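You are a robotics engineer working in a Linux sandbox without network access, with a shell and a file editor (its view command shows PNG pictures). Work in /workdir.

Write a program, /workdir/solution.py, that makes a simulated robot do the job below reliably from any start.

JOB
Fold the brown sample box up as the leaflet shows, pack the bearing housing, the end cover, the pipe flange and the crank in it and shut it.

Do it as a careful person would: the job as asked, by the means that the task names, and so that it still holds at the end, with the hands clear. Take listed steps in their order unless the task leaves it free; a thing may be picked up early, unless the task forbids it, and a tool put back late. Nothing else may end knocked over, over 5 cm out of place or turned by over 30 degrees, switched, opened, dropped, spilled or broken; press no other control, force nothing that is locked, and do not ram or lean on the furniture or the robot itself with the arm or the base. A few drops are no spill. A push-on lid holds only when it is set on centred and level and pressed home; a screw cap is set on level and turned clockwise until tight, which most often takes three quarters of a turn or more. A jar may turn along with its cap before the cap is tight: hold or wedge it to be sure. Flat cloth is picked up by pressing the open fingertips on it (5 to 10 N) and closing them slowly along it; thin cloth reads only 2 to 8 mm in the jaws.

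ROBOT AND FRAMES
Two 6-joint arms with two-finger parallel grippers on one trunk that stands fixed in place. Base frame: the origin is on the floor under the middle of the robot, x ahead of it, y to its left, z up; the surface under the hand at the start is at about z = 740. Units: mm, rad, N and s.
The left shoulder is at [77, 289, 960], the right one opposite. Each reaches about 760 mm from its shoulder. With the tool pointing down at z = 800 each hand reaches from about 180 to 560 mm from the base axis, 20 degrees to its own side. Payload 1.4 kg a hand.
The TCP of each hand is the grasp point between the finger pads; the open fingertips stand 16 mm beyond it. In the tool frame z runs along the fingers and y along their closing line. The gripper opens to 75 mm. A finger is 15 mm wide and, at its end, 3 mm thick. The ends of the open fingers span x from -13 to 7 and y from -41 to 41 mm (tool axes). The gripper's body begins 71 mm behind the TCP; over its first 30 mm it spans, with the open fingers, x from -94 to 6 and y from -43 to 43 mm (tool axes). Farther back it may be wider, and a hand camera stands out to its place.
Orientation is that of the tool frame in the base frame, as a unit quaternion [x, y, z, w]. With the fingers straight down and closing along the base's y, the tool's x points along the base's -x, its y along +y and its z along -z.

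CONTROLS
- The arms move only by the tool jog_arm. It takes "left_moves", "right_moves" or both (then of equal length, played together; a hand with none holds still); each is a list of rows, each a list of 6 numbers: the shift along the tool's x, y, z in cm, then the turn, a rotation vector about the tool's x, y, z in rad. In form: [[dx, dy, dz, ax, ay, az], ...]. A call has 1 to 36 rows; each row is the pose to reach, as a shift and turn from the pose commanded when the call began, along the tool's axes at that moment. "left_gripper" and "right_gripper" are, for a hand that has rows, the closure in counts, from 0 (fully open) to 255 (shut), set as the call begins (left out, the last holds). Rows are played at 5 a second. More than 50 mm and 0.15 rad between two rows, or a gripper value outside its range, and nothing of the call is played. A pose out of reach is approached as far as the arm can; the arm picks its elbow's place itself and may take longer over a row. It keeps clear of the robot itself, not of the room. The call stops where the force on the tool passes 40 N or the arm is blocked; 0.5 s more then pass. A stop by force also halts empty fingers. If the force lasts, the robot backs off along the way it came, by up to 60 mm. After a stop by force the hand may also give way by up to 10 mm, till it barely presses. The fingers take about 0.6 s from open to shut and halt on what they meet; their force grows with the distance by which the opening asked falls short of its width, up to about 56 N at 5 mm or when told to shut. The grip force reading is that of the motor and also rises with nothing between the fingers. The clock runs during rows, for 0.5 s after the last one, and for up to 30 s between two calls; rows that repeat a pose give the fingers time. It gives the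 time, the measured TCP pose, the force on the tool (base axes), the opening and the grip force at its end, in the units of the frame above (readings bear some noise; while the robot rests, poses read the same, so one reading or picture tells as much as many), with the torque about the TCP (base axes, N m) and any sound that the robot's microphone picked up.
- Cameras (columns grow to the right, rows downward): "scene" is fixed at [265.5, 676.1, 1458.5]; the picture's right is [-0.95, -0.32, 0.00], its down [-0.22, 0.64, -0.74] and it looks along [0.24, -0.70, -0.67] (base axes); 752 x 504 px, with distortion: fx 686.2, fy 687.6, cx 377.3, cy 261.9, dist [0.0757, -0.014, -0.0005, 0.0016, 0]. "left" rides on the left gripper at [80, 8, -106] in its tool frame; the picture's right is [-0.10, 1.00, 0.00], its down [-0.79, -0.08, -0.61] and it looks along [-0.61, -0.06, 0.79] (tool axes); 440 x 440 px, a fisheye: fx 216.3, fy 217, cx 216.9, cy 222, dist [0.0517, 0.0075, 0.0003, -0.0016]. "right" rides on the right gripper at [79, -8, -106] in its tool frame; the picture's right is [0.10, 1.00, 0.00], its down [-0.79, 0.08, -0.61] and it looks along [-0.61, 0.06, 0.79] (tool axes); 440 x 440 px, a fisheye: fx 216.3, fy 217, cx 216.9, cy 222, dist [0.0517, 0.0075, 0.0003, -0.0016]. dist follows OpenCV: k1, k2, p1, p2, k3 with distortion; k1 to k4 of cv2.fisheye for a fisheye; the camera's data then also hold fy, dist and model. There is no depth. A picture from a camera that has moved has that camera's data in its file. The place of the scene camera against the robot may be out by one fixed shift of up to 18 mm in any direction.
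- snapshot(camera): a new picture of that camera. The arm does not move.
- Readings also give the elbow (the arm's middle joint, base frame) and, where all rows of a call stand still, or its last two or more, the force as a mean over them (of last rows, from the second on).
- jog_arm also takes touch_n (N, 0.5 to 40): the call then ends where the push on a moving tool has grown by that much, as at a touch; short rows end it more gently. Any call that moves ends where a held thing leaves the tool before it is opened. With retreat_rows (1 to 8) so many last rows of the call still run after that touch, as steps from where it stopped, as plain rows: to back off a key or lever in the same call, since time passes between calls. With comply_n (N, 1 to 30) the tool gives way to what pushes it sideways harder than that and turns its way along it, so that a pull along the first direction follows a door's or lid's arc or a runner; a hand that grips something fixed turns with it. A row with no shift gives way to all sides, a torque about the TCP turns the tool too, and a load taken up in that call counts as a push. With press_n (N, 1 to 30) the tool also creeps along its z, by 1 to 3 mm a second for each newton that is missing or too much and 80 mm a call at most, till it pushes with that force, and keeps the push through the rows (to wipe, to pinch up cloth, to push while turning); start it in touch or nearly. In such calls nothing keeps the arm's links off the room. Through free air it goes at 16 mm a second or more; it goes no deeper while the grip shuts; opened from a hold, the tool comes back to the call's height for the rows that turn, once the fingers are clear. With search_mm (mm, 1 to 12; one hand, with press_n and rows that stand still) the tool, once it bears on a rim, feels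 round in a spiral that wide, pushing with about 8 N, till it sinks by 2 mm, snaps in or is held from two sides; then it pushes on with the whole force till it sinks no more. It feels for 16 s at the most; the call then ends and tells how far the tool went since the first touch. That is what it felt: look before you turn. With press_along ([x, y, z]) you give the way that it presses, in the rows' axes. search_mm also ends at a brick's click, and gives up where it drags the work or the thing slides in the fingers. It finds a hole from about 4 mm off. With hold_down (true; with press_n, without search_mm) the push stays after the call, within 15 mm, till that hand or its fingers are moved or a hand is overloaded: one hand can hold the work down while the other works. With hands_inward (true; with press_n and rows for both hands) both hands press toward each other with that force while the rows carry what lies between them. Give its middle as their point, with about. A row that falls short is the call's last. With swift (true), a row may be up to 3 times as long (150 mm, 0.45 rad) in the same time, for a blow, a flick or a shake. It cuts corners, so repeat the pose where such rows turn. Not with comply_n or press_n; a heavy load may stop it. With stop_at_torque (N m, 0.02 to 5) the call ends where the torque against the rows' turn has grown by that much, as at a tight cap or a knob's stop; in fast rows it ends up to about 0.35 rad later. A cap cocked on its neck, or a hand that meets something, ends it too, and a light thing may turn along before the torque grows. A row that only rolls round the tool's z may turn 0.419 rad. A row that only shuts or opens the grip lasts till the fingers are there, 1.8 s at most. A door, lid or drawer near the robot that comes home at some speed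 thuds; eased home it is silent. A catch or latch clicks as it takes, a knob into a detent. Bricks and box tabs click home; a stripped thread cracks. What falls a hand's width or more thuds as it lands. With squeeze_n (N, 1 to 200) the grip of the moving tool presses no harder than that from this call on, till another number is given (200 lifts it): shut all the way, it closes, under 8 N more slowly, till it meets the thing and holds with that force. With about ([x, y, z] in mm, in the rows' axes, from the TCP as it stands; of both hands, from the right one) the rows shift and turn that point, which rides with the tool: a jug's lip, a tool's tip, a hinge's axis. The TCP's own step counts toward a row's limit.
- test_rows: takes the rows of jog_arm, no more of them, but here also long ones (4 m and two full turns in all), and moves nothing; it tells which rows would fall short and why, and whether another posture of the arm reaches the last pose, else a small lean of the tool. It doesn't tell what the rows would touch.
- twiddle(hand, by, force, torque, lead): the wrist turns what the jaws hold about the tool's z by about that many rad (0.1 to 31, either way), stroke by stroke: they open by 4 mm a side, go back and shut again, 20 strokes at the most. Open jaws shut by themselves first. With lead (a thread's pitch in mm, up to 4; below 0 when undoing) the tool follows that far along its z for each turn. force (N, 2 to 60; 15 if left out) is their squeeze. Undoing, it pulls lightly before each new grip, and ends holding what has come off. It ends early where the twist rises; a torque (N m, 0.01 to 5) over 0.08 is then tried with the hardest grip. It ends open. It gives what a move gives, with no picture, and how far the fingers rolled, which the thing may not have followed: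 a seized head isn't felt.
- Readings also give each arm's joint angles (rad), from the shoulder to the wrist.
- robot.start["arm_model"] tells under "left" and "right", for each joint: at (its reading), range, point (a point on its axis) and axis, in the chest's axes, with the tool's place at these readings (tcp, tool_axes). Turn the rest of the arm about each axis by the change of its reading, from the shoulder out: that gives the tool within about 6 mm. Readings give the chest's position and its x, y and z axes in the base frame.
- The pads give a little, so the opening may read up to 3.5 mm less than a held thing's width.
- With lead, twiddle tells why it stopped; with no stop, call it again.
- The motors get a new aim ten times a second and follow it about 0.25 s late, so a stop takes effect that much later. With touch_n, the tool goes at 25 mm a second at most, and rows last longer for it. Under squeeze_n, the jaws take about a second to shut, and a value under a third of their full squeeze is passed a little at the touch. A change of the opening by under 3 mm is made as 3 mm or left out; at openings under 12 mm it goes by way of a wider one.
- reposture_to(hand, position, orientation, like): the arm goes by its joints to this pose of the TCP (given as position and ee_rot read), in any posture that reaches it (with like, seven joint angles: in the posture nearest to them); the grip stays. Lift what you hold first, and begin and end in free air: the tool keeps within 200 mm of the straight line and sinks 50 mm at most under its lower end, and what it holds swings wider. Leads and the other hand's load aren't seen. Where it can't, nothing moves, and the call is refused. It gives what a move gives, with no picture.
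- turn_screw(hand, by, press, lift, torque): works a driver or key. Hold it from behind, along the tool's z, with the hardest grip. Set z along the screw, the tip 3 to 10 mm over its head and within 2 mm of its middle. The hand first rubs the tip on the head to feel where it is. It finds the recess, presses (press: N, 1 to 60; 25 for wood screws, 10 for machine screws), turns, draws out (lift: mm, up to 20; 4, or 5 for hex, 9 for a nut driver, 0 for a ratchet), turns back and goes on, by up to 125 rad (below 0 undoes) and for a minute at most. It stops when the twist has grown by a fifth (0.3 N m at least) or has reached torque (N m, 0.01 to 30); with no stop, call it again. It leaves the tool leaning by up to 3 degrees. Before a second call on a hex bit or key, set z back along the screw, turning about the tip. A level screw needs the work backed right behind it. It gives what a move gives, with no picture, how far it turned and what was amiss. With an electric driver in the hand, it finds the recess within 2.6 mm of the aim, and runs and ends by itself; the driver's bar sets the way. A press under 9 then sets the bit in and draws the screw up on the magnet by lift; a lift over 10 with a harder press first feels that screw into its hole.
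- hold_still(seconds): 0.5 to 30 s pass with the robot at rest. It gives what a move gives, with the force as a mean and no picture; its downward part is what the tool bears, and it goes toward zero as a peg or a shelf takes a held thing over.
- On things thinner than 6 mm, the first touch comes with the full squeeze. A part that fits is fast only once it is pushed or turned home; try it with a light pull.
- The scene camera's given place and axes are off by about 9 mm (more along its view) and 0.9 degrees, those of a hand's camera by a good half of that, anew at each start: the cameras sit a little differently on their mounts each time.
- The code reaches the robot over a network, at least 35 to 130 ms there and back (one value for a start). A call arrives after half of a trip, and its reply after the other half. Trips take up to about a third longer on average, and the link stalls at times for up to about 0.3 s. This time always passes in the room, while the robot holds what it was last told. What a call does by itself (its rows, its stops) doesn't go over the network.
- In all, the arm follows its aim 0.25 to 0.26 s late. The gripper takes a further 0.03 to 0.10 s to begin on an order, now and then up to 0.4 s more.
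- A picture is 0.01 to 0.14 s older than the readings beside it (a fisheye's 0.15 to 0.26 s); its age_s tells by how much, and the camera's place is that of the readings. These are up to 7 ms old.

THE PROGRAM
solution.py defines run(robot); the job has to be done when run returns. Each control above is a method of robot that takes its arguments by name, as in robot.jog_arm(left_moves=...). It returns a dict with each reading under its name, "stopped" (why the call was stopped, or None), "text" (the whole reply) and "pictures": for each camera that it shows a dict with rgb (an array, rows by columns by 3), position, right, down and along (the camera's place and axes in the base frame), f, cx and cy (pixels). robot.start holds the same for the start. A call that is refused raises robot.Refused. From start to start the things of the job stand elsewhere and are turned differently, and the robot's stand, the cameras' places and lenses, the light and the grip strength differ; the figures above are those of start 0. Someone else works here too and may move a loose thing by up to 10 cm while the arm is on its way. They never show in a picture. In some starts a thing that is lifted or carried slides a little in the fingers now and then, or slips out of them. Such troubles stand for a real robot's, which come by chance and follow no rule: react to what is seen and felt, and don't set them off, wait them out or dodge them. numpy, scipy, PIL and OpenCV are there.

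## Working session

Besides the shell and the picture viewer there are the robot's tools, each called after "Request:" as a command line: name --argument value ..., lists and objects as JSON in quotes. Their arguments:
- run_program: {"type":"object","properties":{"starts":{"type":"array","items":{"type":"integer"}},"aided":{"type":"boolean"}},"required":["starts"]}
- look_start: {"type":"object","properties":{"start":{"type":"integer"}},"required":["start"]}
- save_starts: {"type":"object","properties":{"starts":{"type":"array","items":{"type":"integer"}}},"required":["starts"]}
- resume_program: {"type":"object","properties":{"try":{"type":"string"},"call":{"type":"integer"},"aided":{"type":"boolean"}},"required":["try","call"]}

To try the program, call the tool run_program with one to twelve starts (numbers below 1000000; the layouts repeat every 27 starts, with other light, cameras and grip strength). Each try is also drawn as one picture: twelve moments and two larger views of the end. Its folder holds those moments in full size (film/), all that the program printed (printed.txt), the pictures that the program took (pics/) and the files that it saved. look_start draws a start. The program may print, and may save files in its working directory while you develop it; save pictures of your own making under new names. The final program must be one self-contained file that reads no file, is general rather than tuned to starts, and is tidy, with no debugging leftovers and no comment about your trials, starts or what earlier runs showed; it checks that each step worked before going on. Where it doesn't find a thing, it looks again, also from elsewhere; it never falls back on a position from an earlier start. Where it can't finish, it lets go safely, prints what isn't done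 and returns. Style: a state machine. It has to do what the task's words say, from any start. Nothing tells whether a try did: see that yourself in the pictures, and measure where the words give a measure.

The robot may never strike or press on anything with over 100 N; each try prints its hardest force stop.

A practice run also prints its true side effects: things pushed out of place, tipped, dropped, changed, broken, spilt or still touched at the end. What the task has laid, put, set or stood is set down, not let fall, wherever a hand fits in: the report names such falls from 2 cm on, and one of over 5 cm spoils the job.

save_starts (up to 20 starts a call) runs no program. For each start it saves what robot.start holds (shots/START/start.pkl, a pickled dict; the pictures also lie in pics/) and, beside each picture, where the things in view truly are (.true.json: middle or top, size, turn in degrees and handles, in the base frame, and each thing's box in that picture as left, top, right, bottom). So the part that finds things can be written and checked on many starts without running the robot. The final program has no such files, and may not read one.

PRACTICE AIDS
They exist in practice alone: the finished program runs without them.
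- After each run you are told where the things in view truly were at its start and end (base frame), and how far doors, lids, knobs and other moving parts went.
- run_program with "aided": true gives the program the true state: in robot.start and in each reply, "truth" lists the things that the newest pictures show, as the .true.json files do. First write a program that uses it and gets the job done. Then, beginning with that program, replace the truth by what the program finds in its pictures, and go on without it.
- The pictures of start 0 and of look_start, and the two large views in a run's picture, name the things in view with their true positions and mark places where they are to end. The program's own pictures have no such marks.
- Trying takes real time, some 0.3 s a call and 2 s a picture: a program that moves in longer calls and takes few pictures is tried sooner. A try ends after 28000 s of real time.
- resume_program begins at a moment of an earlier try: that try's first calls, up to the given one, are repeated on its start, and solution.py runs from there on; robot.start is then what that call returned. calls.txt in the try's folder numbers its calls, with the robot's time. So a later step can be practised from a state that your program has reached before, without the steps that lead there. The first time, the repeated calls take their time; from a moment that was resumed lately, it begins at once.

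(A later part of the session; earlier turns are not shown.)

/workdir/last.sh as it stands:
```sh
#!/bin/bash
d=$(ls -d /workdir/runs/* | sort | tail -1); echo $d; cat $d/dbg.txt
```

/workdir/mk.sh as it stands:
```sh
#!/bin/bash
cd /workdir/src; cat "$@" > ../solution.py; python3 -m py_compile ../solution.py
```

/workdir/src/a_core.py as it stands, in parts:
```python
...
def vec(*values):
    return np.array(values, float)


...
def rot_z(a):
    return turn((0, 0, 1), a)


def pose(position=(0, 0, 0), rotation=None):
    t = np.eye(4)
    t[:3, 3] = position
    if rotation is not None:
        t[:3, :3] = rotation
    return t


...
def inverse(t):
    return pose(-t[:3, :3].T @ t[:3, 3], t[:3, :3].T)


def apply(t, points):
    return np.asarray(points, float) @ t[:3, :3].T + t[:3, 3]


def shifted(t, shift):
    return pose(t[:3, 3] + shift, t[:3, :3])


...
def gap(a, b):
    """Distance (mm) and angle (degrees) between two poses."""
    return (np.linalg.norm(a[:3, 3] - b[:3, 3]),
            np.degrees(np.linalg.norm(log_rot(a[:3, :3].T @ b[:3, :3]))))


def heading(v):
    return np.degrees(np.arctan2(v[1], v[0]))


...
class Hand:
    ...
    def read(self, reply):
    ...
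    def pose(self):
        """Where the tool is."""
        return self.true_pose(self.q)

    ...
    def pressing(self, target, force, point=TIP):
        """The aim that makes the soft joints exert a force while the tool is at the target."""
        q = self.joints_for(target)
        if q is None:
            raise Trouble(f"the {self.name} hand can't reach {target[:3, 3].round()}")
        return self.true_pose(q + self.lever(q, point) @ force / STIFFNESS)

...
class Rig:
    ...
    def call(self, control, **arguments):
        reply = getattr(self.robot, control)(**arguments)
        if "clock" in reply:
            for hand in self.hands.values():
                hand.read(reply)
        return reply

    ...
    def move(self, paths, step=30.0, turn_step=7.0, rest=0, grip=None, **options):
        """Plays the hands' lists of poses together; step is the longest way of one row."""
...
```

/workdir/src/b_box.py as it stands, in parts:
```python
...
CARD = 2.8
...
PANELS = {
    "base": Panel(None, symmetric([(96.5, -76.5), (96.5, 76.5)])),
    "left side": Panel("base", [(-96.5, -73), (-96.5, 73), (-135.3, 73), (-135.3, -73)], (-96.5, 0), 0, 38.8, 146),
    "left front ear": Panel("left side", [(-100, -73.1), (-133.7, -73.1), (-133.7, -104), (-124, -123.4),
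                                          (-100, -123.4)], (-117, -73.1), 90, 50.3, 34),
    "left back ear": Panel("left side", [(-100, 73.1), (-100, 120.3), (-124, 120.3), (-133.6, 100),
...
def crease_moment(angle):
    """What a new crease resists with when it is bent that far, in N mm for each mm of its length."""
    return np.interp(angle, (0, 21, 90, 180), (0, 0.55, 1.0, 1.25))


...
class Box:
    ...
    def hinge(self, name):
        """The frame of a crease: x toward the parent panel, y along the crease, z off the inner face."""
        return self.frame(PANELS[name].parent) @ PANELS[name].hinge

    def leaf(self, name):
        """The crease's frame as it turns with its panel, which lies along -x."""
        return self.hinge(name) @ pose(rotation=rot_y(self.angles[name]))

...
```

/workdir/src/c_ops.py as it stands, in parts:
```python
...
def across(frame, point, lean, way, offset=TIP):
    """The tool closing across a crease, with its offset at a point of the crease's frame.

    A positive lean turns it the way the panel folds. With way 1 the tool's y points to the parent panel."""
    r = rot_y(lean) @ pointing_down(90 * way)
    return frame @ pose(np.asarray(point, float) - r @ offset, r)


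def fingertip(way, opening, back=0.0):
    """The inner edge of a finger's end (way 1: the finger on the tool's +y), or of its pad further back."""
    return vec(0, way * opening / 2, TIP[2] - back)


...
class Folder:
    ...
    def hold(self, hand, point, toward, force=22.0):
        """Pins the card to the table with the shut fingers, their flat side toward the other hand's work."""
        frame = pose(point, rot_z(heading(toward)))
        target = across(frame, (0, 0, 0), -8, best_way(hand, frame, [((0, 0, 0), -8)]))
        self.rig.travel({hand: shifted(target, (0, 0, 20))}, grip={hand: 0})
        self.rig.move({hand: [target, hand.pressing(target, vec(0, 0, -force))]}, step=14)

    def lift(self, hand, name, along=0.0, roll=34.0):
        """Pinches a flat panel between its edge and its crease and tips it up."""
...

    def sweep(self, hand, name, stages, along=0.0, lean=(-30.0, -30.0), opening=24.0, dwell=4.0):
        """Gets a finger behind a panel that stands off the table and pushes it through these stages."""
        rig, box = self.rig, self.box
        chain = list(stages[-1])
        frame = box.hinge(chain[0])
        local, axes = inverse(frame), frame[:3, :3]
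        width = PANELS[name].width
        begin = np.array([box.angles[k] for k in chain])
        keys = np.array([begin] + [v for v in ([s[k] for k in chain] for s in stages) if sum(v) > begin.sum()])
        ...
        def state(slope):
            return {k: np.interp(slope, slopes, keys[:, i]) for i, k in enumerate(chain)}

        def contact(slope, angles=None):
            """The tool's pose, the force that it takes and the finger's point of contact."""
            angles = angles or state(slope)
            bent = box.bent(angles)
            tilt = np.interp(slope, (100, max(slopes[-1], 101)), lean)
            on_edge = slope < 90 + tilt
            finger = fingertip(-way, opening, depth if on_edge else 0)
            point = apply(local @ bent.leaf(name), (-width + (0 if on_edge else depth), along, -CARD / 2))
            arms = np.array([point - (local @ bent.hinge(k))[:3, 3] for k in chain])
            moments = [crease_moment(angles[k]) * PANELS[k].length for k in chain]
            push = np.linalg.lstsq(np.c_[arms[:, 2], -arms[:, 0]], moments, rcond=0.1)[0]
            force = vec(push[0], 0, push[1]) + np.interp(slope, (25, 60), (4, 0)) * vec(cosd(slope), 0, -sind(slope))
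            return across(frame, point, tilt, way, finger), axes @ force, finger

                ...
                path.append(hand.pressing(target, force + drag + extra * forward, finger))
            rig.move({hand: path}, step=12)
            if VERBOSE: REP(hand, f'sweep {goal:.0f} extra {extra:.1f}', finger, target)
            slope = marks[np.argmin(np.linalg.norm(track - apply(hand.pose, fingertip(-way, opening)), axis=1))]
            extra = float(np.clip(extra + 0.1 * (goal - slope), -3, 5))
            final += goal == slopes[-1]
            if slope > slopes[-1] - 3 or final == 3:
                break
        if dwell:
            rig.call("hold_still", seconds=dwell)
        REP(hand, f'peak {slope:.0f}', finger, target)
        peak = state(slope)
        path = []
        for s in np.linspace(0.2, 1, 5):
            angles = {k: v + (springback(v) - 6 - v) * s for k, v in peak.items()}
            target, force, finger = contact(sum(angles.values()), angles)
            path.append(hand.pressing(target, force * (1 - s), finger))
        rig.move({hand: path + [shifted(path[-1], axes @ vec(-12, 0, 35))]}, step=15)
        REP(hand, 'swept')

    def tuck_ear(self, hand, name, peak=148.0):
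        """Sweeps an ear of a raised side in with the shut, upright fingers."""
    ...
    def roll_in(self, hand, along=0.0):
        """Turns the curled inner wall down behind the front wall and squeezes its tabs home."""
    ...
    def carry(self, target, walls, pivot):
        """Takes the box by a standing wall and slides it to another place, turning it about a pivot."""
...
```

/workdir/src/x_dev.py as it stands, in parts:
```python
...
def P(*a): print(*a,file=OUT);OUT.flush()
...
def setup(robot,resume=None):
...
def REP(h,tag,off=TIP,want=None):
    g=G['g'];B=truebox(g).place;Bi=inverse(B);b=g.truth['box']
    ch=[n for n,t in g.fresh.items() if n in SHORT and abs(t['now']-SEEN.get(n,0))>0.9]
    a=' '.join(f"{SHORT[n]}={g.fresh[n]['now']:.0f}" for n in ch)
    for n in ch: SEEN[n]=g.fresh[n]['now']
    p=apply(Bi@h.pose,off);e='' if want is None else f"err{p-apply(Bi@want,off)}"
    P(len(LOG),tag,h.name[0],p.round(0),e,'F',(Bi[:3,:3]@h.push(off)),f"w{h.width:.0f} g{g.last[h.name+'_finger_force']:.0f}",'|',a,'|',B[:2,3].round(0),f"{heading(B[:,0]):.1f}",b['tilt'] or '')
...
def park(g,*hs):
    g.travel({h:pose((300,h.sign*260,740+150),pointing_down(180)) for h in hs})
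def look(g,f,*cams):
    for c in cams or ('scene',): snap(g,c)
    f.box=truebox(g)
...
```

View /workdir/v/a.png

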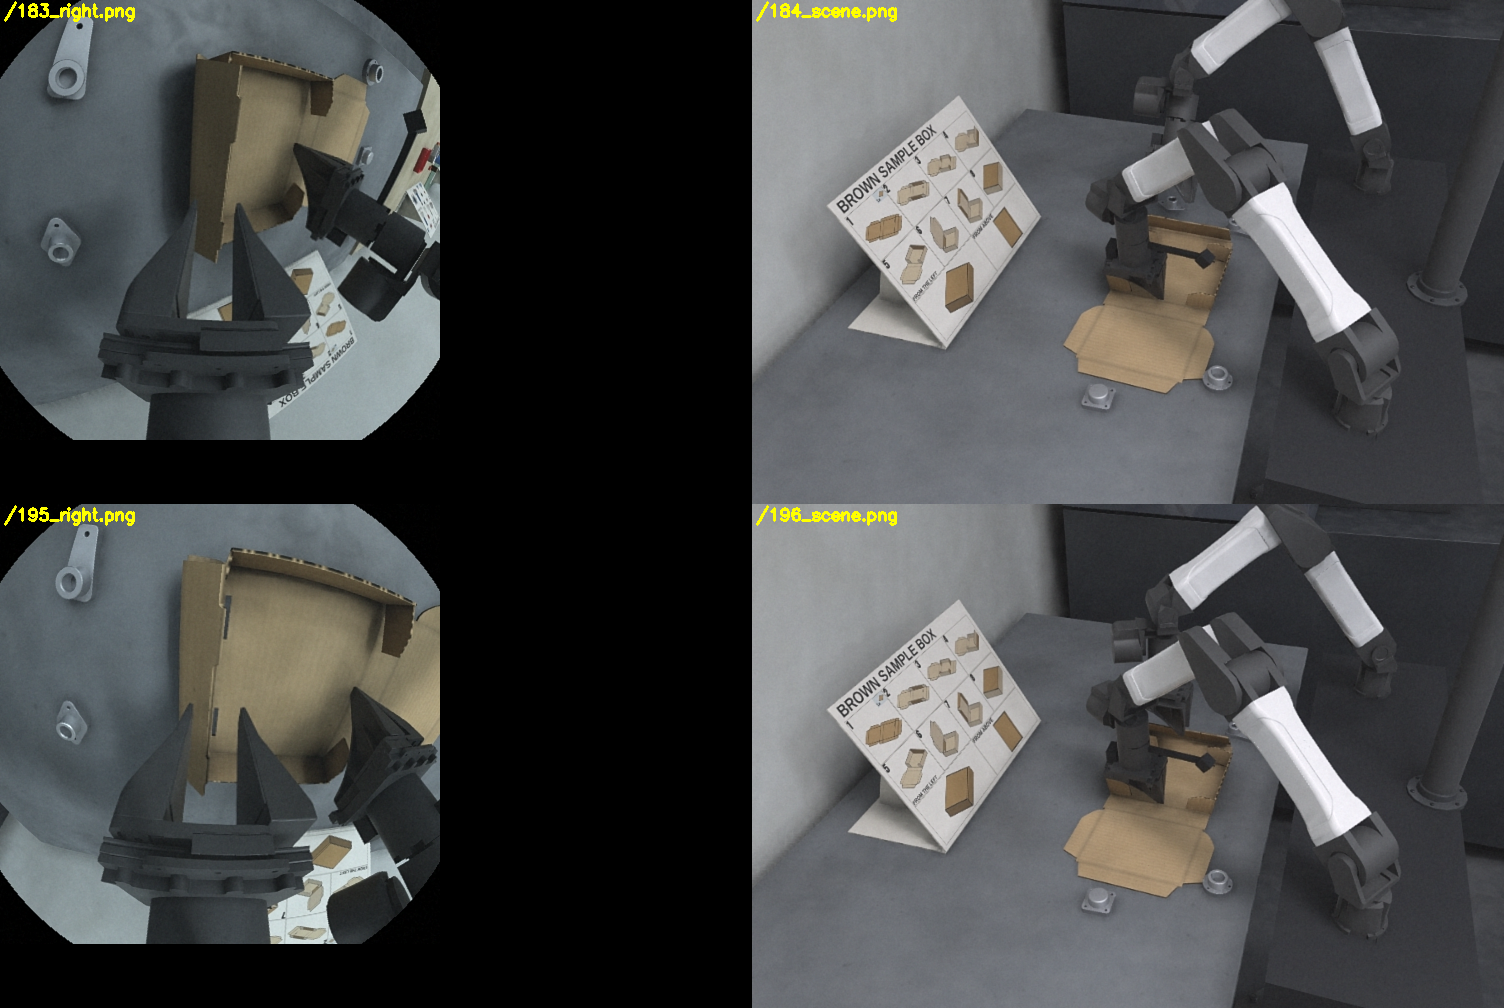

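```bash
cd /workdir; cat > src/e1.py <<'E'
VERBOSE=True
def experiment(robot):
    g=setup(robot,(21,128));L,R=g.left,g.right
    f=Folder(g,None);look(g,f,'right');box=f.box;h=R
    frame=box.hinge('front wall');local,axes=inverse(frame),frame[:3,:3]
    chain=('front wall','wall top','inner wall')
    way=int(np.sign((local@h.pose)[0,1]));P('way',way)
    extra=np.zeros(3)
    for a in [(65,15,26),(76,20,28),(78,30,35),(78,40,42),(79,48,50),(80,55,57),(80,62,63),(80,68,68),(80,74,74),(80,80,78),(80,85,82)]:
        bent=box.bent(dict(zip(chain,a)))
        finger=fingertip(-way,24)
        point=apply(local@bent.leaf('inner wall'),(-28,0,-CARD/2))
        arms=np.array([point-(local@bent.hinge(k))[:3,3] for k in chain])
        mo=[crease_moment(x)*PANELS[k].length for k,x in zip(chain,a)]
        push=np.linalg.lstsq(np.c_[arms[:,2],-arms[:,0]],mo,rcond=0.01)[0]
        tilt=np.interp(sum(a),(100,200),(-30,0))
        t=across(frame,point,tilt,way,finger)
        for _ in range(2):
            g.move({h:h.pressing(t,axes@vec(push[0],0,push[1])+extra,finger)},step=8)
            extra=np.clip(extra+0.15*(apply(t,finger)-apply(h.pose,finger)),-8,8)
        REP(h,f'{a} {push}',finger,t)
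    look(g,f,'right','left')
E
./mk.sh a_core.py b_box.py c_ops.py x_dev.py e1.py
```

```text
(no output)
```

Request:
resume_program --try "021_start3" --call 128 --aided true

```text
start 3: the program ran to its end; ended at 278 s after 25 calls; force stops 0; side effects: sb is still touched; sb inner is still touched; picture: runs/022_start3/film.png
truly, at the start (base frame, mm): brown sample box middle [411.0, -25.0, 741.0], turned -83.0 degrees; bearing housing middle [277.0, 190.0, 751.0], turned -87.0 degrees; brown sample box inside top [413.0, -25.0, 743.0], turned -83.0 degrees; end cover middle [433.0, 278.0, 751.0], turned 3.0 degrees; pipe flange middle [459.0, -294.0, 752.0], turned -11.0 degrees; crank middle [296.0, -242.0, 751.0], turned 163.0 degrees; brown sample box right front ear middle [330.0, -153.0, 741.0], turned to 0.0 degrees (shut 90.0, open 0.0); brown sample box wall top middle [293.0, -40.0, 741.0], turned to 0.0 degrees (shut 90.0, open 0.0); brown sample box inner wall middle [271.0, -43.0, 741.0], turned to 0.0 degrees (shut 90.0, open 0.0); brown sample box front wall middle [316.0, -38.0, 741.0], turned to -0.0 degrees (shut 90.0, open 0.0); brown sample box right side middle [426.0, -140.0, 741.0], turned to 0.0 degrees (shut 90.0, open 0.0); brown sample box left front ear middle [299.0, 77.0, 741.0], turned to 0.0 degrees (shut 90.0, open 0.0); brown sample box left side middle [396.0, 90.0, 741.0], turned to 0.0 degrees (shut 90.0, open 0.0); brown sample box right back ear middle [521.0, -127.0, 741.0], turned to 0.0 degrees (shut 90.0, open 0.0); brown sample box back wall middle [507.0, -12.0, 741.0], turned to -0.0 degrees (shut 90.0, open 0.0); brown sample box left back ear middle [491.0, 102.0, 741.0], turned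 to 0.0 degrees (shut 90.0, open 0.0)
truly, at the end (base frame, mm): brown sample box middle [401.0, -55.0, 741.0], turned -2.0 degrees; bearing housing middle [261.0, 189.0, 751.0], turned -95.0 degrees; brown sample box inside top [401.0, -53.0, 743.0], turned -2.0 degrees; end cover middle [433.0, 278.0, 751.0], turned 3.0 degrees; pipe flange middle [459.0, -294.0, 752.0], turned -11.0 degrees; crank middle [296.0, -242.0, 751.0], turned 163.0 degrees; brown sample box inner wall middle [399.0, -115.0, 773.0], turned to 105.3 degrees (shut 90.0, open 0.0); brown sample box back wall middle [404.0, 42.0, 741.0], turned to 0.2 degrees (shut 90.0, open 0.0); brown sample box wall top middle [398.0, -130.0, 784.0], turned to 31.1 degrees (shut 90.0, open 0.0); brown sample box front wall middle [398.0, -132.0, 761.0], turned to 88.5 degrees (shut 90.0, open 0.0); brown sample box left back ear middle [326.0, 25.0, 764.0], turned to 80.0 degrees (shut 90.0, open 0.0); brown sample box right back ear middle [480.0, 19.0, 764.0], turned to 81.4 degrees (shut 90.0, open 0.0); brown sample box left front ear middle [323.0, -126.0, 764.0], turned to 89.2 degrees (shut 90.0, open 0.0); brown sample box left side middle [301.0, -52.0, 761.0], turned to 81.9 degrees (shut 90.0, open 0.0); brown sample box right side middle [500.0, -58.0, 761.0], turned to 81.9 degrees (shut 90.0, open 0.0); brown sample box lid middle [406.0, 132.0, 742.0], turned to -0.2 degrees (shut 90.0, open 0.0)
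truly, parts that move: brown sample box right front ear turns from 90 (shut) to 0 (open) degrees: 0 at the start, 0 to 104.2 on the way, 89.2 at the end; brown sample box wall top turns from 90 (shut) to 0 (open) degrees: 0 at the start, -0.7 to 32.1 on the way, 31.1 at the end; brown sample box inner wall turns from 90 (shut) to 0 (open) degrees: 0 at the start, 0 to 105.3 on the way, 105.3 at the end; brown sample box front wall turns from 90 (shut) to 0 (open) degrees: -0 at the start, -0.4 to 94 on the way, 88.5 at the end; brown sample box right side turns from 90 (shut) to 0 (open) degrees: 0 at the start, 0 to 81.9 on the way, 81.9 at the end; brown sample box left front ear turns from 90 (shut) to 0 (open) degrees: 0 at the start, 0 to 106.4 on the way, 89.2 at the end; brown sample box left side turns from 90 (shut) to 0 (open) degrees: 0 at the start, 0 to 81.9 on the way, 81.9 at the end; brown sample box right back ear turns from 90 (shut) to 0 (open) degrees: 0 at the start, 0 to 81.6 on the way, 81.4 at the end
```

```bash
cd /workdir; ./last.sh
```

```text
/workdir/runs/022_start3
way 1
131 (65, 15, 26) [ 2.6 -1.7] r [  1. -87.  71.] err[ 0.6  0.4 -0.3] F [-0.3  2.6 -1.4] w25 g0 | I=27 T=10 F=66 LB=80 RB=81 LF=82 RF=82 LS=76 | [401. -55.] -1.8 
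133 (76, 20, 28) [ 2.3 -2.6] r [  0. -70.  71.] err[0.3 0.9 0.4] F [-0.3  1.9 -2.7] w24 g0 | I=24 T=8 F=83 LF=88 RF=87 | [401. -55.] -1.8 
135 (78, 30, 35) [ 2.1 -3.1] r [  1. -59.  68.] err[0.5 2.2 3.7] F [-0.   1.6 -5. ] w24 g0 | I=26 T=9 F=91 LF=93 RF=92 | [401. -55.] -1.8 
137 (78, 40, 42) [ 1.9 -3.6] r [  0. -55.  63.] err[0.2 0.7 5.9] F [-0.2  1.3 -7.9] w24 g0 | I=30 T=13 F=94 LF=106 RF=104 | [401. -55.] -1.8 
139 (79, 48, 50) [ 1.6 -4.2] r [  1. -48.  51.] err[1.  4.3 3.3] F [-0.3 -0.5 -8.7] w24 g0 | I=39 T=32 | [401. -55.] -1.8 
141 (80, 55, 57) [ 1.4 -4.8] r [  1. -49.  46.] err[1.  1.9 5.8] F [ -0.4  -1.5 -12.5] w24 g0 | I=54 T=30 LF=105 | [401. -55.] -1.8 
143 (80, 62, 63) [ 1.3 -5.6] r [  2. -50.  44.] err[ 1.6  2.3 10.2] F [ -0.6  -2.  -17.5] w24 g0 | I=65 T=27 LF=103 RF=102 | [401. -55.] -1.8 
145 (80, 68, 68) [ 1.2 -6.5] r [  1. -51.  42.] err[ 0.9  2.8 14.3] F [ -0.9  -2.9 -20.6] w24 g0 | I=69 T=26 F=93 RS=77 | [401. -55.] -1.8 
147 (80, 74, 74) [ 1.1 -8. ] r [ -1. -54.  39.] err[-1.   3.6 16. ] F [ -0.8  -4.2 -22.7] w24 g0 | I=78 T=22 LF=100 RF=100 LS=78 RS=78 | [401. -55.] -1.8 
149 (80, 80, 78) [ 1.  -9.9] r [ -1. -59.  32.] err[-1.3  2.1 12.6] F [ -0.6  -5.5 -23.2] w24 g0 | I=100 T=25 F=90 LF=91 RF=91 LS=80 RS=80 | [401. -55.] -1.8 
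151 (80, 85, 82) [  1.  -12.7] r [ -1. -61.  28.] err[-1.5  3.  11.9] F [ -0.1  -6.5 -25.8] w24 g0 | I=105 T=30 F=88 LF=89 RF=89 LS=82 RS=82 | [401. -55.] -1.8 
```

```bash
cd /workdir; cat > src/e1.py <<'E'
VERBOSE=True
def experiment(robot):
    g=setup(robot,(18,33));L,R=g.left,g.right
    f=Folder(g,None);look(g,f,'left');box=f.box;h=L
    frame=box.hinge('left side');local,axes=inverse(frame),frame[:3,:3]
    way=int(np.sign((local@h.pose)[0,1]));P('way',way)
    finger=fingertip(-way,24)
    t0=h.pose
    for N in (12,16,20,26):
        g.move({h:h.pressing(h.pose,axes@vec(0.4*N,0,-0.92*N),finger)},step=6)
        REP(h,f'{N}',finger)
        g.call('hold_still',seconds=2);REP(h,f'{N}',finger)
    g.call('hold_still',seconds=8);REP(h,f'{N}',finger)
    path=[]
    for a in (130,115,100,85,70):
        p=apply(local@box.bent({'left side':a}).leaf('left side'),(-30,0,-1.4))
        path.append(across(frame,p,-30,way,finger))
    g.move({h:path+[shifted(path[-1],axes@vec(-12,0,35))]},step=12);REP(h,'off')
    for _ in range(3): g.call('hold_still',seconds=4);REP(h,'rest')
E
./mk.sh a_core.py b_box.py c_ops.py x_dev.py e1.py
```

```text
(no output)
```

Request:
resume_program --try "018_start3" --call 33 --aided true

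```text
start 3: the program ran to its end; ended at 94 s after 14 calls; force stops 0; side effects: sb is still touched; picture: runs/023_start3/film.png
truly, at the start (base frame, mm): brown sample box middle [411.0, -25.0, 741.0], turned -83.0 degrees; bearing housing middle [277.0, 190.0, 751.0], turned -87.0 degrees; brown sample box inside top [413.0, -25.0, 743.0], turned -83.0 degrees; end cover middle [433.0, 278.0, 751.0], turned 3.0 degrees; pipe flange middle [459.0, -294.0, 752.0], turned -11.0 degrees; crank middle [296.0, -242.0, 751.0], turned 163.0 degrees; brown sample box right front ear middle [330.0, -153.0, 741.0], turned to 0.0 degrees (shut 90.0, open 0.0); brown sample box wall top middle [293.0, -40.0, 741.0], turned to 0.0 degrees (shut 90.0, open 0.0); brown sample box inner wall middle [271.0, -43.0, 741.0], turned to 0.0 degrees (shut 90.0, open 0.0); brown sample box front wall middle [316.0, -38.0, 741.0], turned to -0.0 degrees (shut 90.0, open 0.0); brown sample box right side middle [426.0, -140.0, 741.0], turned to 0.0 degrees (shut 90.0, open 0.0); brown sample box left front ear middle [299.0, 77.0, 741.0], turned to 0.0 degrees (shut 90.0, open 0.0); brown sample box left side middle [396.0, 90.0, 741.0], turned to 0.0 degrees (shut 90.0, open 0.0); brown sample box right back ear middle [521.0, -127.0, 741.0], turned to 0.0 degrees (shut 90.0, open 0.0); brown sample box back wall middle [507.0, -12.0, 741.0], turned to -0.0 degrees (shut 90.0, open 0.0); brown sample box left back ear middle [491.0, 102.0, 741.0], turned to 0.0 degrees (shut 90.0, open 0.0)
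truly, at the end (base frame, mm): brown sample box middle [382.0, -9.0, 741.0], turned -86.0 degrees; bearing housing middle [277.0, 190.0, 751.0], turned -87.0 degrees; brown sample box inside top [384.0, -9.0, 743.0], turned -86.0 degrees; end cover middle [433.0, 278.0, 751.0], turned 3.0 degrees; pipe flange middle [459.0, -294.0, 752.0], turned -11.0 degrees; crank middle [296.0, -242.0, 751.0], turned 163.0 degrees; brown sample box right side middle [390.0, -125.0, 741.0], turned to 0.1 degrees (shut 90.0, open 0.0); brown sample box left side middle [376.0, 85.0, 761.0], turned to 96.0 degrees (shut 90.0, open 0.0); brown sample box left front ear middle [284.0, 96.0, 763.0], turned to -44.8 degrees (shut 90.0, open 0.0); brown sample box right front ear middle [293.0, -132.0, 742.0], turned to 0.0 degrees (shut 90.0, open 0.0); brown sample box right back ear middle [486.0, -118.0, 742.0], turned to 0.2 degrees (shut 90.0, open 0.0); brown sample box left back ear middle [463.0, 107.0, 762.0], turned to -44.8 degrees (shut 90.0, open 0.0); brown sample box front wall middle [286.0, -16.0, 742.0], turned to 0.2 degrees (shut 90.0, open 0.0); brown sample box back wall middle [478.0, -2.0, 741.0], turned to 0.1 degrees (shut 90.0, open 0.0); brown sample box wall top middle [263.0, -18.0, 742.0], turned to -0.0 degrees (shut 90.0, open 0.0); brown sample box inner wall middle [241.0, -19.0, 742.0], turned to -0.0 degrees (shut 90.0, open 0.0)
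truly, parts that move: brown sample box right front ear turns from 90 (shut) to 0 (open) degrees: 0 at the start, 0 to 0 on the way, 0 at the end; brown sample box wall top turns from 90 (shut) to 0 (open) degrees: 0 at the start, 0 to 0 on the way, -0 at the end; brown sample box inner wall turns from 90 (shut) to 0 (open) degrees: 0 at the start, 0 to 0 on the way, -0 at the end; brown sample box front wall turns from 90 (shut) to 0 (open) degrees: -0 at the start, -0 to 0.2 on the way, 0.2 at the end; brown sample box right side turns from 90 (shut) to 0 (open) degrees: 0 at the start, 0 to 0.1 on the way, 0.1 at the end; brown sample box left front ear turns from 90 (shut) to 0 (open) degrees: 0 at the start, -78.8 to 0 on the way, -44.8 at the end; brown sample box left side turns from 90 (shut) to 0 (open) degrees: 0 at the start, 0 to 160.5 on the way, 96 at the end; brown sample box right back ear turns from 90 (shut) to 0 (open) degrees: 0 at the start, 0 to 0.2 on the way, 0.2 at the end
```

```bash
cd /workdir; ./last.sh
```

```text
/workdir/runs/023_start3
way -1
35 12 l [-71.   0.  23.]  F [  4.3  -0.1 -10. ] w24 g0 | LS=140 LB=-11 LF=-11 | [382.  -9.] -86.0 
36 12 l [-71.   0.  23.]  F [  4.3  -0.1 -10. ] w24 g0 |  | [382.  -9.] -86.0 
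37 16 l [-70.  -0.  21.]  F [  5.1  -0.1 -12.7] w24 g0 | LS=143 LF=-18 LB=-18 | [382.  -9.] -86.0 
38 16 l [-70.  -0.  21.]  F [  5.1  -0.1 -12.7] w24 g0 | LF=-20 LB=-20 | [382.  -9.] -86.0 
39 20 l [-69.  -0.  18.]  F [  7.   -0.1 -16.7] w24 g0 | LS=146 LF=-27 LB=-27 | [382.  -9.] -86.0 
40 20 l [-69.   0.  18.]  F [  6.6  -0.1 -16.2] w24 g0 | LS=148 LF=-32 LB=-32 | [382.  -9.] -86.0 
41 26 l [-66.  -1.  11.]  F [  7.4  -0.4 -19.8] w24 g0 | LS=159 LF=-70 LB=-70 | [382.  -9.] -86.0 
42 26 l [-65.  -0.  11.]  F [  7.1  -0.4 -19.4] w24 g0 | LS=160 LF=-77 LB=-77 | [382.  -9.] -86.0 
43 26 l [-65.  -0.  11.]  F [  7.   -0.2 -18.7] w24 g0 | LF=-79 LB=-79 | [382.  -9.] -85.9 
44 off l [-111.   -3.   67.]  F [-0.7  0.3  1.3] w24 g0 | LS=96 LF=-45 LB=-45 | [382.  -9.] -85.9 
45 rest l [-112.   -3.   67.]  F [-0.4  0.2  1. ] w24 g0 |  | [382.  -9.] -85.9 
46 rest l [-111.   -2.   67.]  F [-0.4  0.2  0.9] w24 g0 |  | [382.  -9.] -85.9 
47 rest l [-111.   -2.   67.]  F [-0.4  0.2  0.9] w24 g0 |  | [382.  -9.] -85.9 
```

```bash
cd /workdir
python3 - <<'E'
s=open('src/c_ops.py').read()
s=s.replace("opening=24.0, dwell=4.0):","opening=24.0, dwell=4.0, crush=None):")
s=s.replace("""        if dwell:
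            rig.call("hold_still", seconds=dwell)
""","""        if crush:
            target, _, finger = contact(crush)
            for force in range(13, 30, 2):
                rig.move({hand: hand.pressing(hand.pose, axes @ vec(0.35, 0, -0.94) * force, finger)}, step=6)
                REP(hand, f'crush {force}', finger, target)
                if apply(hand.pose, finger)[2] < apply(target, finger)[2] + 0.5:
                    break
            rig.move({hand: hand.pressing(hand.pose, axes @ vec(0.35, 0, -0.94) * (force - 6), finger)}, step=6)
            slope = crush
        if dwell:
            rig.call("hold_still", seconds=dwell)
""")
s=s.replace("peak = state(slope)","peak = {name: crush} if crush else state(slope)")
s=s.replace("angles = angles or state(slope)","angles = angles or ({name: slope} if len(chain) == 1 else state(slope))")
open('src/c_ops.py','w').write(s)
E
cat > src/e1.py <<'E'
VERBOSE=False
def experiment(robot):
    global VERBOSE
    g=setup(robot,(18,22));L,R=g.left,g.right
    f=Folder(g,None);look(g,f,'left')
    for h,o,side in ((L,R,'left'),(R,L,'right')):
        n=side+' side'
        if h is R:
            f.lift(h,n,along=-30*h.sign);look(g,f,side)
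            f.hold(o,f.box.point(72*h.sign,0,CARD),f.box.place[:3,0]*-h.sign);look(g,f,side)
        f.sweep(h,n,[{n:138}],crush=153);look(g,f,side)
        for e in (' front ear',' back ear'):
            f.tuck_ear(h,side+e);look(g,f,side)
        park(g,L,R);look(g,f,'scene')
    T=pose((400,-55,740),rot_z(0))
    for _ in range(3):
        f.carry(T,('left side','right side'),(0,65));park(g,L,R);look(g,f,'scene')
        d=gap(T,f.box.place);P('off',d)
        if d[0]<20 and d[1]<8: break
    f.lift(R,'inner wall');look(g,f,'right')
    f.hold(L,f.box.point(0,70,CARD),-f.box.place[:3,1]);look(g,f,'right')
    S=lambda a,b,c:{'front wall':a,'wall top':b,'inner wall':c}
    VERBOSE=True
    f.sweep(R,'inner wall',[S(45,12,22),S(86,15,28),S(88,55,55),S(88,70,70)],lean=(-30,10));look(g,f,'right','scene')
    f.roll_in(R);look(g,f,'right','scene')
E
sed -n 17,24p runs/018_start3/calls.txt; ./mk.sh a_core.py b_box.py c_ops.py x_dev.py e1.py
```

```text
17 28.7 s jog_arm
18 30.5 s jog_arm
19 30.6 s snapshot
20 32.6 s jog_arm
21 34.6 s jog_arm
22 34.8 s snapshot
23 37.0 s jog_arm
24 38.3 s jog_arm
```

Request:
resume_program --try "018_start3" --call 22 --aided true

```text
start 3: the program ran to its end; ended at 262 s after 114 calls; force stops 0; side effects: sb is still touched; sb inner is still touched; picture: runs/024_start3/film.png
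truly, at the start (base frame, mm): brown sample box middle [411.0, -25.0, 741.0], turned -83.0 degrees; bearing housing middle [277.0, 190.0, 751.0], turned -87.0 degrees; brown sample box inside top [413.0, -25.0, 743.0], turned -83.0 degrees; end cover middle [433.0, 278.0, 751.0], turned 3.0 degrees; pipe flange middle [459.0, -294.0, 752.0], turned -11.0 degrees; crank middle [296.0, -242.0, 751.0], turned 163.0 degrees; brown sample box right front ear middle [330.0, -153.0, 741.0], turned to 0.0 degrees (shut 90.0, open 0.0); brown sample box wall top middle [293.0, -40.0, 741.0], turned to 0.0 degrees (shut 90.0, open 0.0); brown sample box inner wall middle [271.0, -43.0, 741.0], turned to 0.0 degrees (shut 90.0, open 0.0); brown sample box front wall middle [316.0, -38.0, 741.0], turned to -0.0 degrees (shut 90.0, open 0.0); brown sample box right side middle [426.0, -140.0, 741.0], turned to 0.0 degrees (shut 90.0, open 0.0); brown sample box left front ear middle [299.0, 77.0, 741.0], turned to 0.0 degrees (shut 90.0, open 0.0); brown sample box left side middle [396.0, 90.0, 741.0], turned to 0.0 degrees (shut 90.0, open 0.0); brown sample box right back ear middle [521.0, -127.0, 741.0], turned to 0.0 degrees (shut 90.0, open 0.0); brown sample box back wall middle [507.0, -12.0, 741.0], turned to -0.0 degrees (shut 90.0, open 0.0); brown sample box left back ear middle [491.0, 102.0, 741.0], turned to 0.0 degrees (shut 90.0, open 0.0)
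truly, at the end (base frame, mm): brown sample box middle [401.0, -56.0, 741.0], turned -2.0 degrees; bearing housing middle [262.0, 188.0, 751.0], turned -98.0 degrees; brown sample box inside top [401.0, -54.0, 743.0], turned -2.0 degrees; end cover middle [433.0, 278.0, 751.0], turned 3.0 degrees; pipe flange middle [459.0, -294.0, 752.0], turned -11.0 degrees; crank middle [296.0, -242.0, 751.0], turned 163.0 degrees; brown sample box inner wall middle [399.0, -112.0, 777.0], turned to 69.0 degrees (shut 90.0, open 0.0); brown sample box back wall middle [404.0, 41.0, 741.0], turned to 0.4 degrees (shut 90.0, open 0.0); brown sample box wall top middle [398.0, -132.0, 783.0], turned to 50.5 degrees (shut 90.0, open 0.0); brown sample box front wall middle [398.0, -133.0, 761.0], turned to 86.5 degrees (shut 90.0, open 0.0); brown sample box left back ear middle [326.0, 24.0, 764.0], turned to 79.8 degrees (shut 90.0, open 0.0); brown sample box right back ear middle [481.0, 19.0, 764.0], turned to 79.7 degrees (shut 90.0, open 0.0); brown sample box right front ear middle [473.0, -131.0, 764.0], turned to 89.8 degrees (shut 90.0, open 0.0); brown sample box left front ear middle [323.0, -126.0, 764.0], turned to 89.8 degrees (shut 90.0, open 0.0); brown sample box right side middle [500.0, -59.0, 761.0], turned to 82.0 degrees (shut 90.0, open 0.0); brown sample box left side middle [301.0, -52.0, 761.0], turned to 82.0 degrees (shut 90.0, open 0.0)
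truly, parts that move: brown sample box right front ear turns from 90 (shut) to 0 (open) degrees: 0 at the start, -35.5 to 134.6 on the way, 89.8 at the end; brown sample box wall top turns from 90 (shut) to 0 (open) degrees: 0 at the start, -0.6 to 52.1 on the way, 50.5 at the end; brown sample box inner wall turns from 90 (shut) to 0 (open) degrees: 0 at the start, 0 to 69 on the way, 69 at the end; brown sample box front wall turns from 90 (shut) to 0 (open) degrees: -0 at the start, -0.3 to 92.2 on the way, 86.5 at the end; brown sample box right side turns from 90 (shut) to 0 (open) degrees: 0 at the start, 0 to 148.1 on the way, 82 at the end; brown sample box left front ear turns from 90 (shut) to 0 (open) degrees: 0 at the start, -29.2 to 138.3 on the way, 89.8 at the end; brown sample box left side turns from 90 (shut) to 0 (open) degrees: 0 at the start, 0 to 146.7 on the way, 82 at the end; brown sample box right back ear turns from 90 (shut) to 0 (open) degrees: 0 at the start, -35.4 to 138.9 on the way, 79.7 at the end
```

```bash
cd /workdir; ./last.sh | cut -c1-170
```

```text
/workdir/runs/024_start3
32 crush 13 l [-76.   0.  20.] err[-4.1  0.6  4.7] F [  3.9  -0.2 -10.8] w24 g0 | LS=137 LB=-5 LF=-5 | [382.  -9.] -86.0 
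33 crush 15 l [-75.   1.  19.] err[-3.4  0.8  3.2] F [  4.5  -0.1 -12.8] w24 g0 | LS=140 LB=-10 LF=-10 | [382.  -9.] -86.0 
34 crush 17 l [-74.   0.  18.] err[-2.1  0.6  2.6] F [  5.2  -0.  -14.9] w24 g0 | LS=142 LF=-16 LB=-16 | [382.  -9.] -86.0 
35 crush 19 l [-73.  -0.  17.] err[-1.4  0.1  1.5] F [  6.   -0.  -16.9] w24 g0 | LS=144 LF=-21 LB=-21 | [382.  -9.] -86.0 
36 crush 21 l [-73.  -0.  15.] err[-1.1 -0.4 -0.5] F [  6.6  -0.1 -18.6] w24 g0 | LS=146 LF=-27 LB=-27 | [382.  -9.] -86.0 
38 peak 153 l [-72.   0.  16.] err[-0.4  0.2  0.6] F [  5.4   0.  -14.5] w24 g0 | LF=-29 LB=-29 | [382.  -9.] -86.0 
39 swept l [-103.   -2.   67.]  F [-1.   0.1  1.8] w24 g0 | LS=87 LF=-13 LB=-13 | [382.  -9.] -86.0 
43 ear l [-78. -63.  24.] err[ -2.9 -10.6  -0.7] F [-0.1  1.8 -0.8] w0 g41 | LF=137 LS=90 | [382.  -9.] -86.2 
44 ear done l [-73. -93.  58.]  F [-0.1  0.   1.3] w0 g40 | LF=79 LS=87 | [382.  -9.] -86.2 
48 ear l [-75.  61.  25.] err[ 0.3  8.8 -0.2] F [ 0.3 -1.2  0.4] w0 g40 | LB=139 | [382.  -9.] -86.2 
49 ear done l [-75.  88.  55.]  F [ 0.4 -0.2  1.8] w0 g40 | LB=80 LS=84 | [382.  -9.] -86.2 
59 rolled r [110. -32.  12.]  F [ -0.    0.5 -17.2] w35 g15 | RS=39 | [380. -14.] -85.9 
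61 lifted r [117. -29.  42.]  F [ 0.1 -0.   0.7] w56 g0 | RS=17 | [380. -11.] -86.5 
73 crush 13 r [75. -0. 21.] err[ 3.5 -0.2  5. ] F [ -4.   -0.  -11.1] w24 g0 | RS=137 RB=-4 RF=-4 | [380. -11.] -86.4 
74 crush 15 r [74. -1. 19.] err[ 2.2 -0.6  3.4] F [ -4.6  -0.  -13. ] w24 g0 | RS=140 RB=-10 RF=-10 | [380. -11.] -86.4 
75 crush 17 r [73. -1. 18.] err[ 1.4 -0.8  2.4] F [ -5.4  -0.1 -15.3] w24 g0 | RS=142 RB=-17 RF=-17 | [380. -11.] -86.4 
76 crush 19 r [73. -1. 17.] err[ 0.8 -0.4  1.7] F [ -6.3  -0.1 -17.3] w24 g0 | RS=145 RB=-23 RF=-23 | [380. -11.] -86.4 
77 crush 21 r [72. -1. 15.] err[ 0.3 -1.2 -0.2] F [ -6.8  -0.1 -18.8] w24 g0 | RS=147 RB=-29 RF=-29 | [380. -11.] -86.4 
79 peak 153 r [71. -1. 16.] err[-0.8 -0.9  0.3] F [ -5.1   0.1 -14. ] w24 g0 | RS=148 RB=-35 RF=-36 | [380. -11.] -86.4 
80 swept r [102.  -4.  69.]  F [0.8 0.3 1.4] w25 g0 | RS=88 RF=-17 RB=-17 | [380. -11.] -86.5 
84 ear r [ 78. -66.  24.] err[  3.5 -12.7  -0.3] F [ 0.2  1.7 -1.5] w0 g40 | RF=135 RS=90 | [380. -11.] -86.0 
85 ear done r [ 71. -95.  57.]  F [0.2 0.2 2. ] w0 g40 | RF=77 RS=88 | [380. -11.] -86.0 
89 ear r [76. 59. 24.] err[ 0.5  7.6 -0.4] F [-0.1 -0.8  0.2] w0 g40 | RB=139 RS=89 | [380. -11.] -86.0 
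90 ear done r [71. 89. 54.]  F [ 0.4 -0.1  2.1] w0 g40 | RB=80 RS=84 | [380. -11.] -86.0 
carry right 10
97 carried r [ 99. -30.  27.]  F [-0.2 -0.4 -0.3] w2 g22 | LS=81 | [386. -52.] -22.4 
99 released r [100. -31.  49.]  F [0.5 0.4 1.8] w26 g0 |  | [386. -52.] -22.4 
off (np.float64(14.164226832677372), np.float64(22.48814707613636))
carry left 13
105 carried l [-101.   -2.   26.]  F [-0.1  0.3 -0.2] w2 g22 |  | [401. -58.] -2.2 
107 released l [-108.    1.   49.]  F [-0.2 -0.2  2. ] w26 g0 |  | [401. -58.] -2.2 
off (np.float64(3.0550041101844494), np.float64(2.3173418299291138))
116 rolled r [  -1. -135.   11.]  F [  0.    0.2 -16.8] w34 g12 | I=33 T=6 | [401. -60.] -2.1 
118 lifted r [  -1. -143.   42.]  F [ 0.3 -0.1  0.6] w52 g0 | I=13 T=-0 | [401. -56.] -1.8 
124 engaged r [   0. -158.    9.] err[0.1 0.6 0.9] F [-0.2  3.9 -1.7] w25 g1 | I=14 | [401. -56.] -1.8 
125 sweep 37 extra 0.0 r [   0. -153.   34.] err[ 0.5 -1.6 -1.9] F [0.  2.8 0.7] w25 g1 | I=21 B=2 T=5 F=7 | [401. -56.] -1.8 2
126 sweep 58 extra 0.3 r [   2. -142.   57.] err[ 1.4 -5.6  1.3] F [-0.1  3.3  0.4] w25 g2 | I=26 B=5 T=9 F=12 | [401. -56.] -2.0 5
127 sweep 79 extra 0.6 r [   1. -118.   61.] err[ 1.  -2.5 -0.5] F [0.  4.2 0.4] w25 g2 | I=29 B=3 T=12 F=34 | [401. -56.] -2.0 3
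128 sweep 100 extra 0.9 r [  2. -94.  68.] err[ 1.4 -0.2 -2.5] F [-0.3  3.1  0.8] w25 g1 | I=25 B=0 T=9 F=63 RF=83 LF=83 | [401. -56.] -2.0 
129 sweep 124 extra 0.9 r [  2. -65.  70.] err[ 1.6  2.9 -1.3] F [-0.4  2.2 -1.6] w25 g0 | I=23 T=7 F=88 RF=89 LF=89 | [401. -56.] -2.0 
130 sweep 151 extra 0.6 r [  2. -53.  63.] err[ 1.4 -0.   1.4] F [-0.2  2.3 -5.7] w25 g0 | I=33 T=15 F=92 RF=100 LF=100 LS=80 | [401. -56.] -2.0 
131 sweep 172 extra 0.9 r [  2. -45.  52.] err[1.8 2.5 0.9] F [-0.2  1.3 -6.3] w25 g0 | I=36 T=36 RF=103 LF=102 RS=81 | [401. -56.] -1.9 
132 sweep 196 extra 0.9 r [  2. -43.  43.] err[1.7 3.1 4.4] F [-0.2  0.4 -8.8] w24 g0 | I=39 T=52 | [401. -56.] -2.0 
133 sweep 211 extra 1.8 r [  2. -43.  42.] err[ 1.9  4.8 11.5] F [  0.2  -1.5 -13.6] w24 g0 | RF=101 | [401. -56.] -2.0 
134 sweep 214 extra 3.9 r [  3. -44.  40.] err[ 2.4  4.4 10.6] F [  0.2  -2.5 -15.5] w24 g0 | I=48 T=49 RF=100 LF=100 | [401. -56.] -2.0 
135 sweep 217 extra 5.0 r [  3. -47.  37.] err[2.6 2.1 8.7] F [ -0.   -3.2 -15.5] w24 g0 | I=60 F=89 RF=93 LF=95 LS=82 | [401. -56.] -2.0 
Traceback (most recent call last):
  File "solution.py", line 697, in run
    try: experiment(robot)
         ~~~~~~~~~~^^^^^^^
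  File "solution.py", line 729, in experiment
    f.sweep(R,'inner wall',[S(45,12,22),S(86,15,28),S(88,55,55),S(88,70,70)],lean=(-30,10));look(g,f,'right','scene')
    ~~~~~~~^^^^^^^^^^^^^^^^^^^^^^^^^^^^^^^^^^^^^^^^^^^^^^^^^^^^^^^^^^^^^^^^^^^^^^^^^^^^^^^^
  File "solution.py", line 520, in sweep
    rig.move({hand: path}, step=12)
    ~~~~~~~~^^^^^^^^^^^^^^^^^^^^^^^
  File "solution.py", line 312, in move
    self.play({h: r[first:first + 36] for h, r in rows.items()}, options)
    ~~~~~~~~~^^^^^^^^^^^^^^^^^^^^^^^^^^^^^^^^^^^^^^^^^^^^^^^^^^^^^^^^^^^^
  File "solution.py", line 329, in play
    raise Trouble(stop)
<run_path>.Trouble: row 3 (row 3: the arm would meet the other arm; short by 5.0 mm and 0.035 rad)
```

```bash
cd /workdir; python3 - <<'E'
s=open('src/c_ops.py').read()
s=s.replace("""                if apply(hand.pose, finger)[2] < apply(target, finger)[2] + 0.5:
""","""                x, _, z = apply(local @ hand.pose, finger)
                if heading((-x, z)) % 360 > crush:
""").replace("for force in range(13, 30, 2):","for force in np.arange(14, 33, 1.5):")
open('src/c_ops.py','w').write(s)
E
sed -i 's/crush=153/crush=161/; s/S(88,55,55),S(88,70,70)\],lean=(-30,10)/S(88,55,42),S(88,80,55)],lean=(-30,-5)/; s/;look(g,f,.right.,.scene.)$/;look(g,f,"right","scene")/; s/^    f.roll_in.*//' src/e1.py;  ./mk.sh a_core.py b_box.py c_ops.py x_dev.py e1.py
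```

```text
(no output)
```

Request:
resume_program --try "018_start3" --call 22 --aided true

```text
start 3: the program ran to its end; ended at 186 s after 75 calls; force stops 0; side effects: sb is still touched; picture: runs/025_start3/film.png
truly, at the start (base frame, mm): brown sample box middle [411.0, -25.0, 741.0], turned -83.0 degrees; bearing housing middle [277.0, 190.0, 751.0], turned -87.0 degrees; brown sample box inside top [413.0, -25.0, 743.0], turned -83.0 degrees; end cover middle [433.0, 278.0, 751.0], turned 3.0 degrees; pipe flange middle [459.0, -294.0, 752.0], turned -11.0 degrees; crank middle [296.0, -242.0, 751.0], turned 163.0 degrees; brown sample box right front ear middle [330.0, -153.0, 741.0], turned to 0.0 degrees (shut 90.0, open 0.0); brown sample box wall top middle [293.0, -40.0, 741.0], turned to 0.0 degrees (shut 90.0, open 0.0); brown sample box inner wall middle [271.0, -43.0, 741.0], turned to 0.0 degrees (shut 90.0, open 0.0); brown sample box front wall middle [316.0, -38.0, 741.0], turned to -0.0 degrees (shut 90.0, open 0.0); brown sample box right side middle [426.0, -140.0, 741.0], turned to 0.0 degrees (shut 90.0, open 0.0); brown sample box left front ear middle [299.0, 77.0, 741.0], turned to 0.0 degrees (shut 90.0, open 0.0); brown sample box left side middle [396.0, 90.0, 741.0], turned to 0.0 degrees (shut 90.0, open 0.0); brown sample box right back ear middle [521.0, -127.0, 741.0], turned to 0.0 degrees (shut 90.0, open 0.0); brown sample box back wall middle [507.0, -12.0, 741.0], turned to -0.0 degrees (shut 90.0, open 0.0); brown sample box left back ear middle [491.0, 102.0, 741.0], turned to 0.0 degrees (shut 90.0, open 0.0)
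truly, at the end (base frame, mm): brown sample box middle [382.0, -7.0, 741.0], turned -86.0 degrees; bearing housing middle [277.0, 190.0, 751.0], turned -87.0 degrees; brown sample box inside top [384.0, -7.0, 743.0], turned -86.0 degrees; end cover middle [433.0, 278.0, 751.0], turned 3.0 degrees; pipe flange middle [459.0, -294.0, 752.0], turned -11.0 degrees; crank middle [296.0, -242.0, 751.0], turned 163.0 degrees; brown sample box left side middle [375.0, 88.0, 761.0], turned to 92.2 degrees (shut 90.0, open 0.0); brown sample box right back ear middle [466.0, -76.0, 760.0], turned to 74.9 degrees (shut 90.0, open 0.0); brown sample box left back ear middle [463.0, 76.0, 760.0], turned to 54.2 degrees (shut 90.0, open 0.0); brown sample box left front ear middle [279.0, 77.0, 761.0], turned to 10.4 degrees (shut 90.0, open 0.0); brown sample box back wall middle [478.0, -1.0, 741.0], turned to 0.1 degrees (shut 90.0, open 0.0); brown sample box right side middle [389.0, -103.0, 761.0], turned to 92.5 degrees (shut 90.0, open 0.0); brown sample box right lid wing middle [579.0, -101.0, 742.0], turned to 0.1 degrees (shut 90.0, open 0.0); brown sample box front wall middle [286.0, -14.0, 742.0], turned to 0.0 degrees (shut 90.0, open 0.0); brown sample box lid middle [569.0, 6.0, 742.0], turned to -0.1 degrees (shut 90.0, open 0.0); brown sample box wall top middle [263.0, -16.0, 742.0], turned to 0.1 degrees (shut 90.0, open 0.0)
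truly, parts that move: brown sample box right front ear turns from 90 (shut) to 0 (open) degrees: 0 at the start, -75.9 to 68.7 on the way, 34.9 at the end; brown sample box wall top turns from 90 (shut) to 0 (open) degrees: 0 at the start, 0 to 0.2 on the way, 0.1 at the end; brown sample box inner wall turns from 90 (shut) to 0 (open) degrees: 0 at the start, 0 to 0.1 on the way, 0.1 at the end; brown sample box front wall turns from 90 (shut) to 0 (open) degrees: -0 at the start, -0 to 0.2 on the way, 0 at the end; brown sample box right side turns from 90 (shut) to 0 (open) degrees: 0 at the start, 0 to 159.7 on the way, 92.5 at the end; brown sample box left front ear turns from 90 (shut) to 0 (open) degrees: 0 at the start, -76.5 to 42.9 on the way, 10.4 at the end; brown sample box left side turns from 90 (shut) to 0 (open) degrees: 0 at the start, 0 to 159.9 on the way, 92.2 at the end; brown sample box right back ear turns from 90 (shut) to 0 (open) degrees: 0 at the start, -75.8 to 130.5 on the way, 74.9 at the end
```

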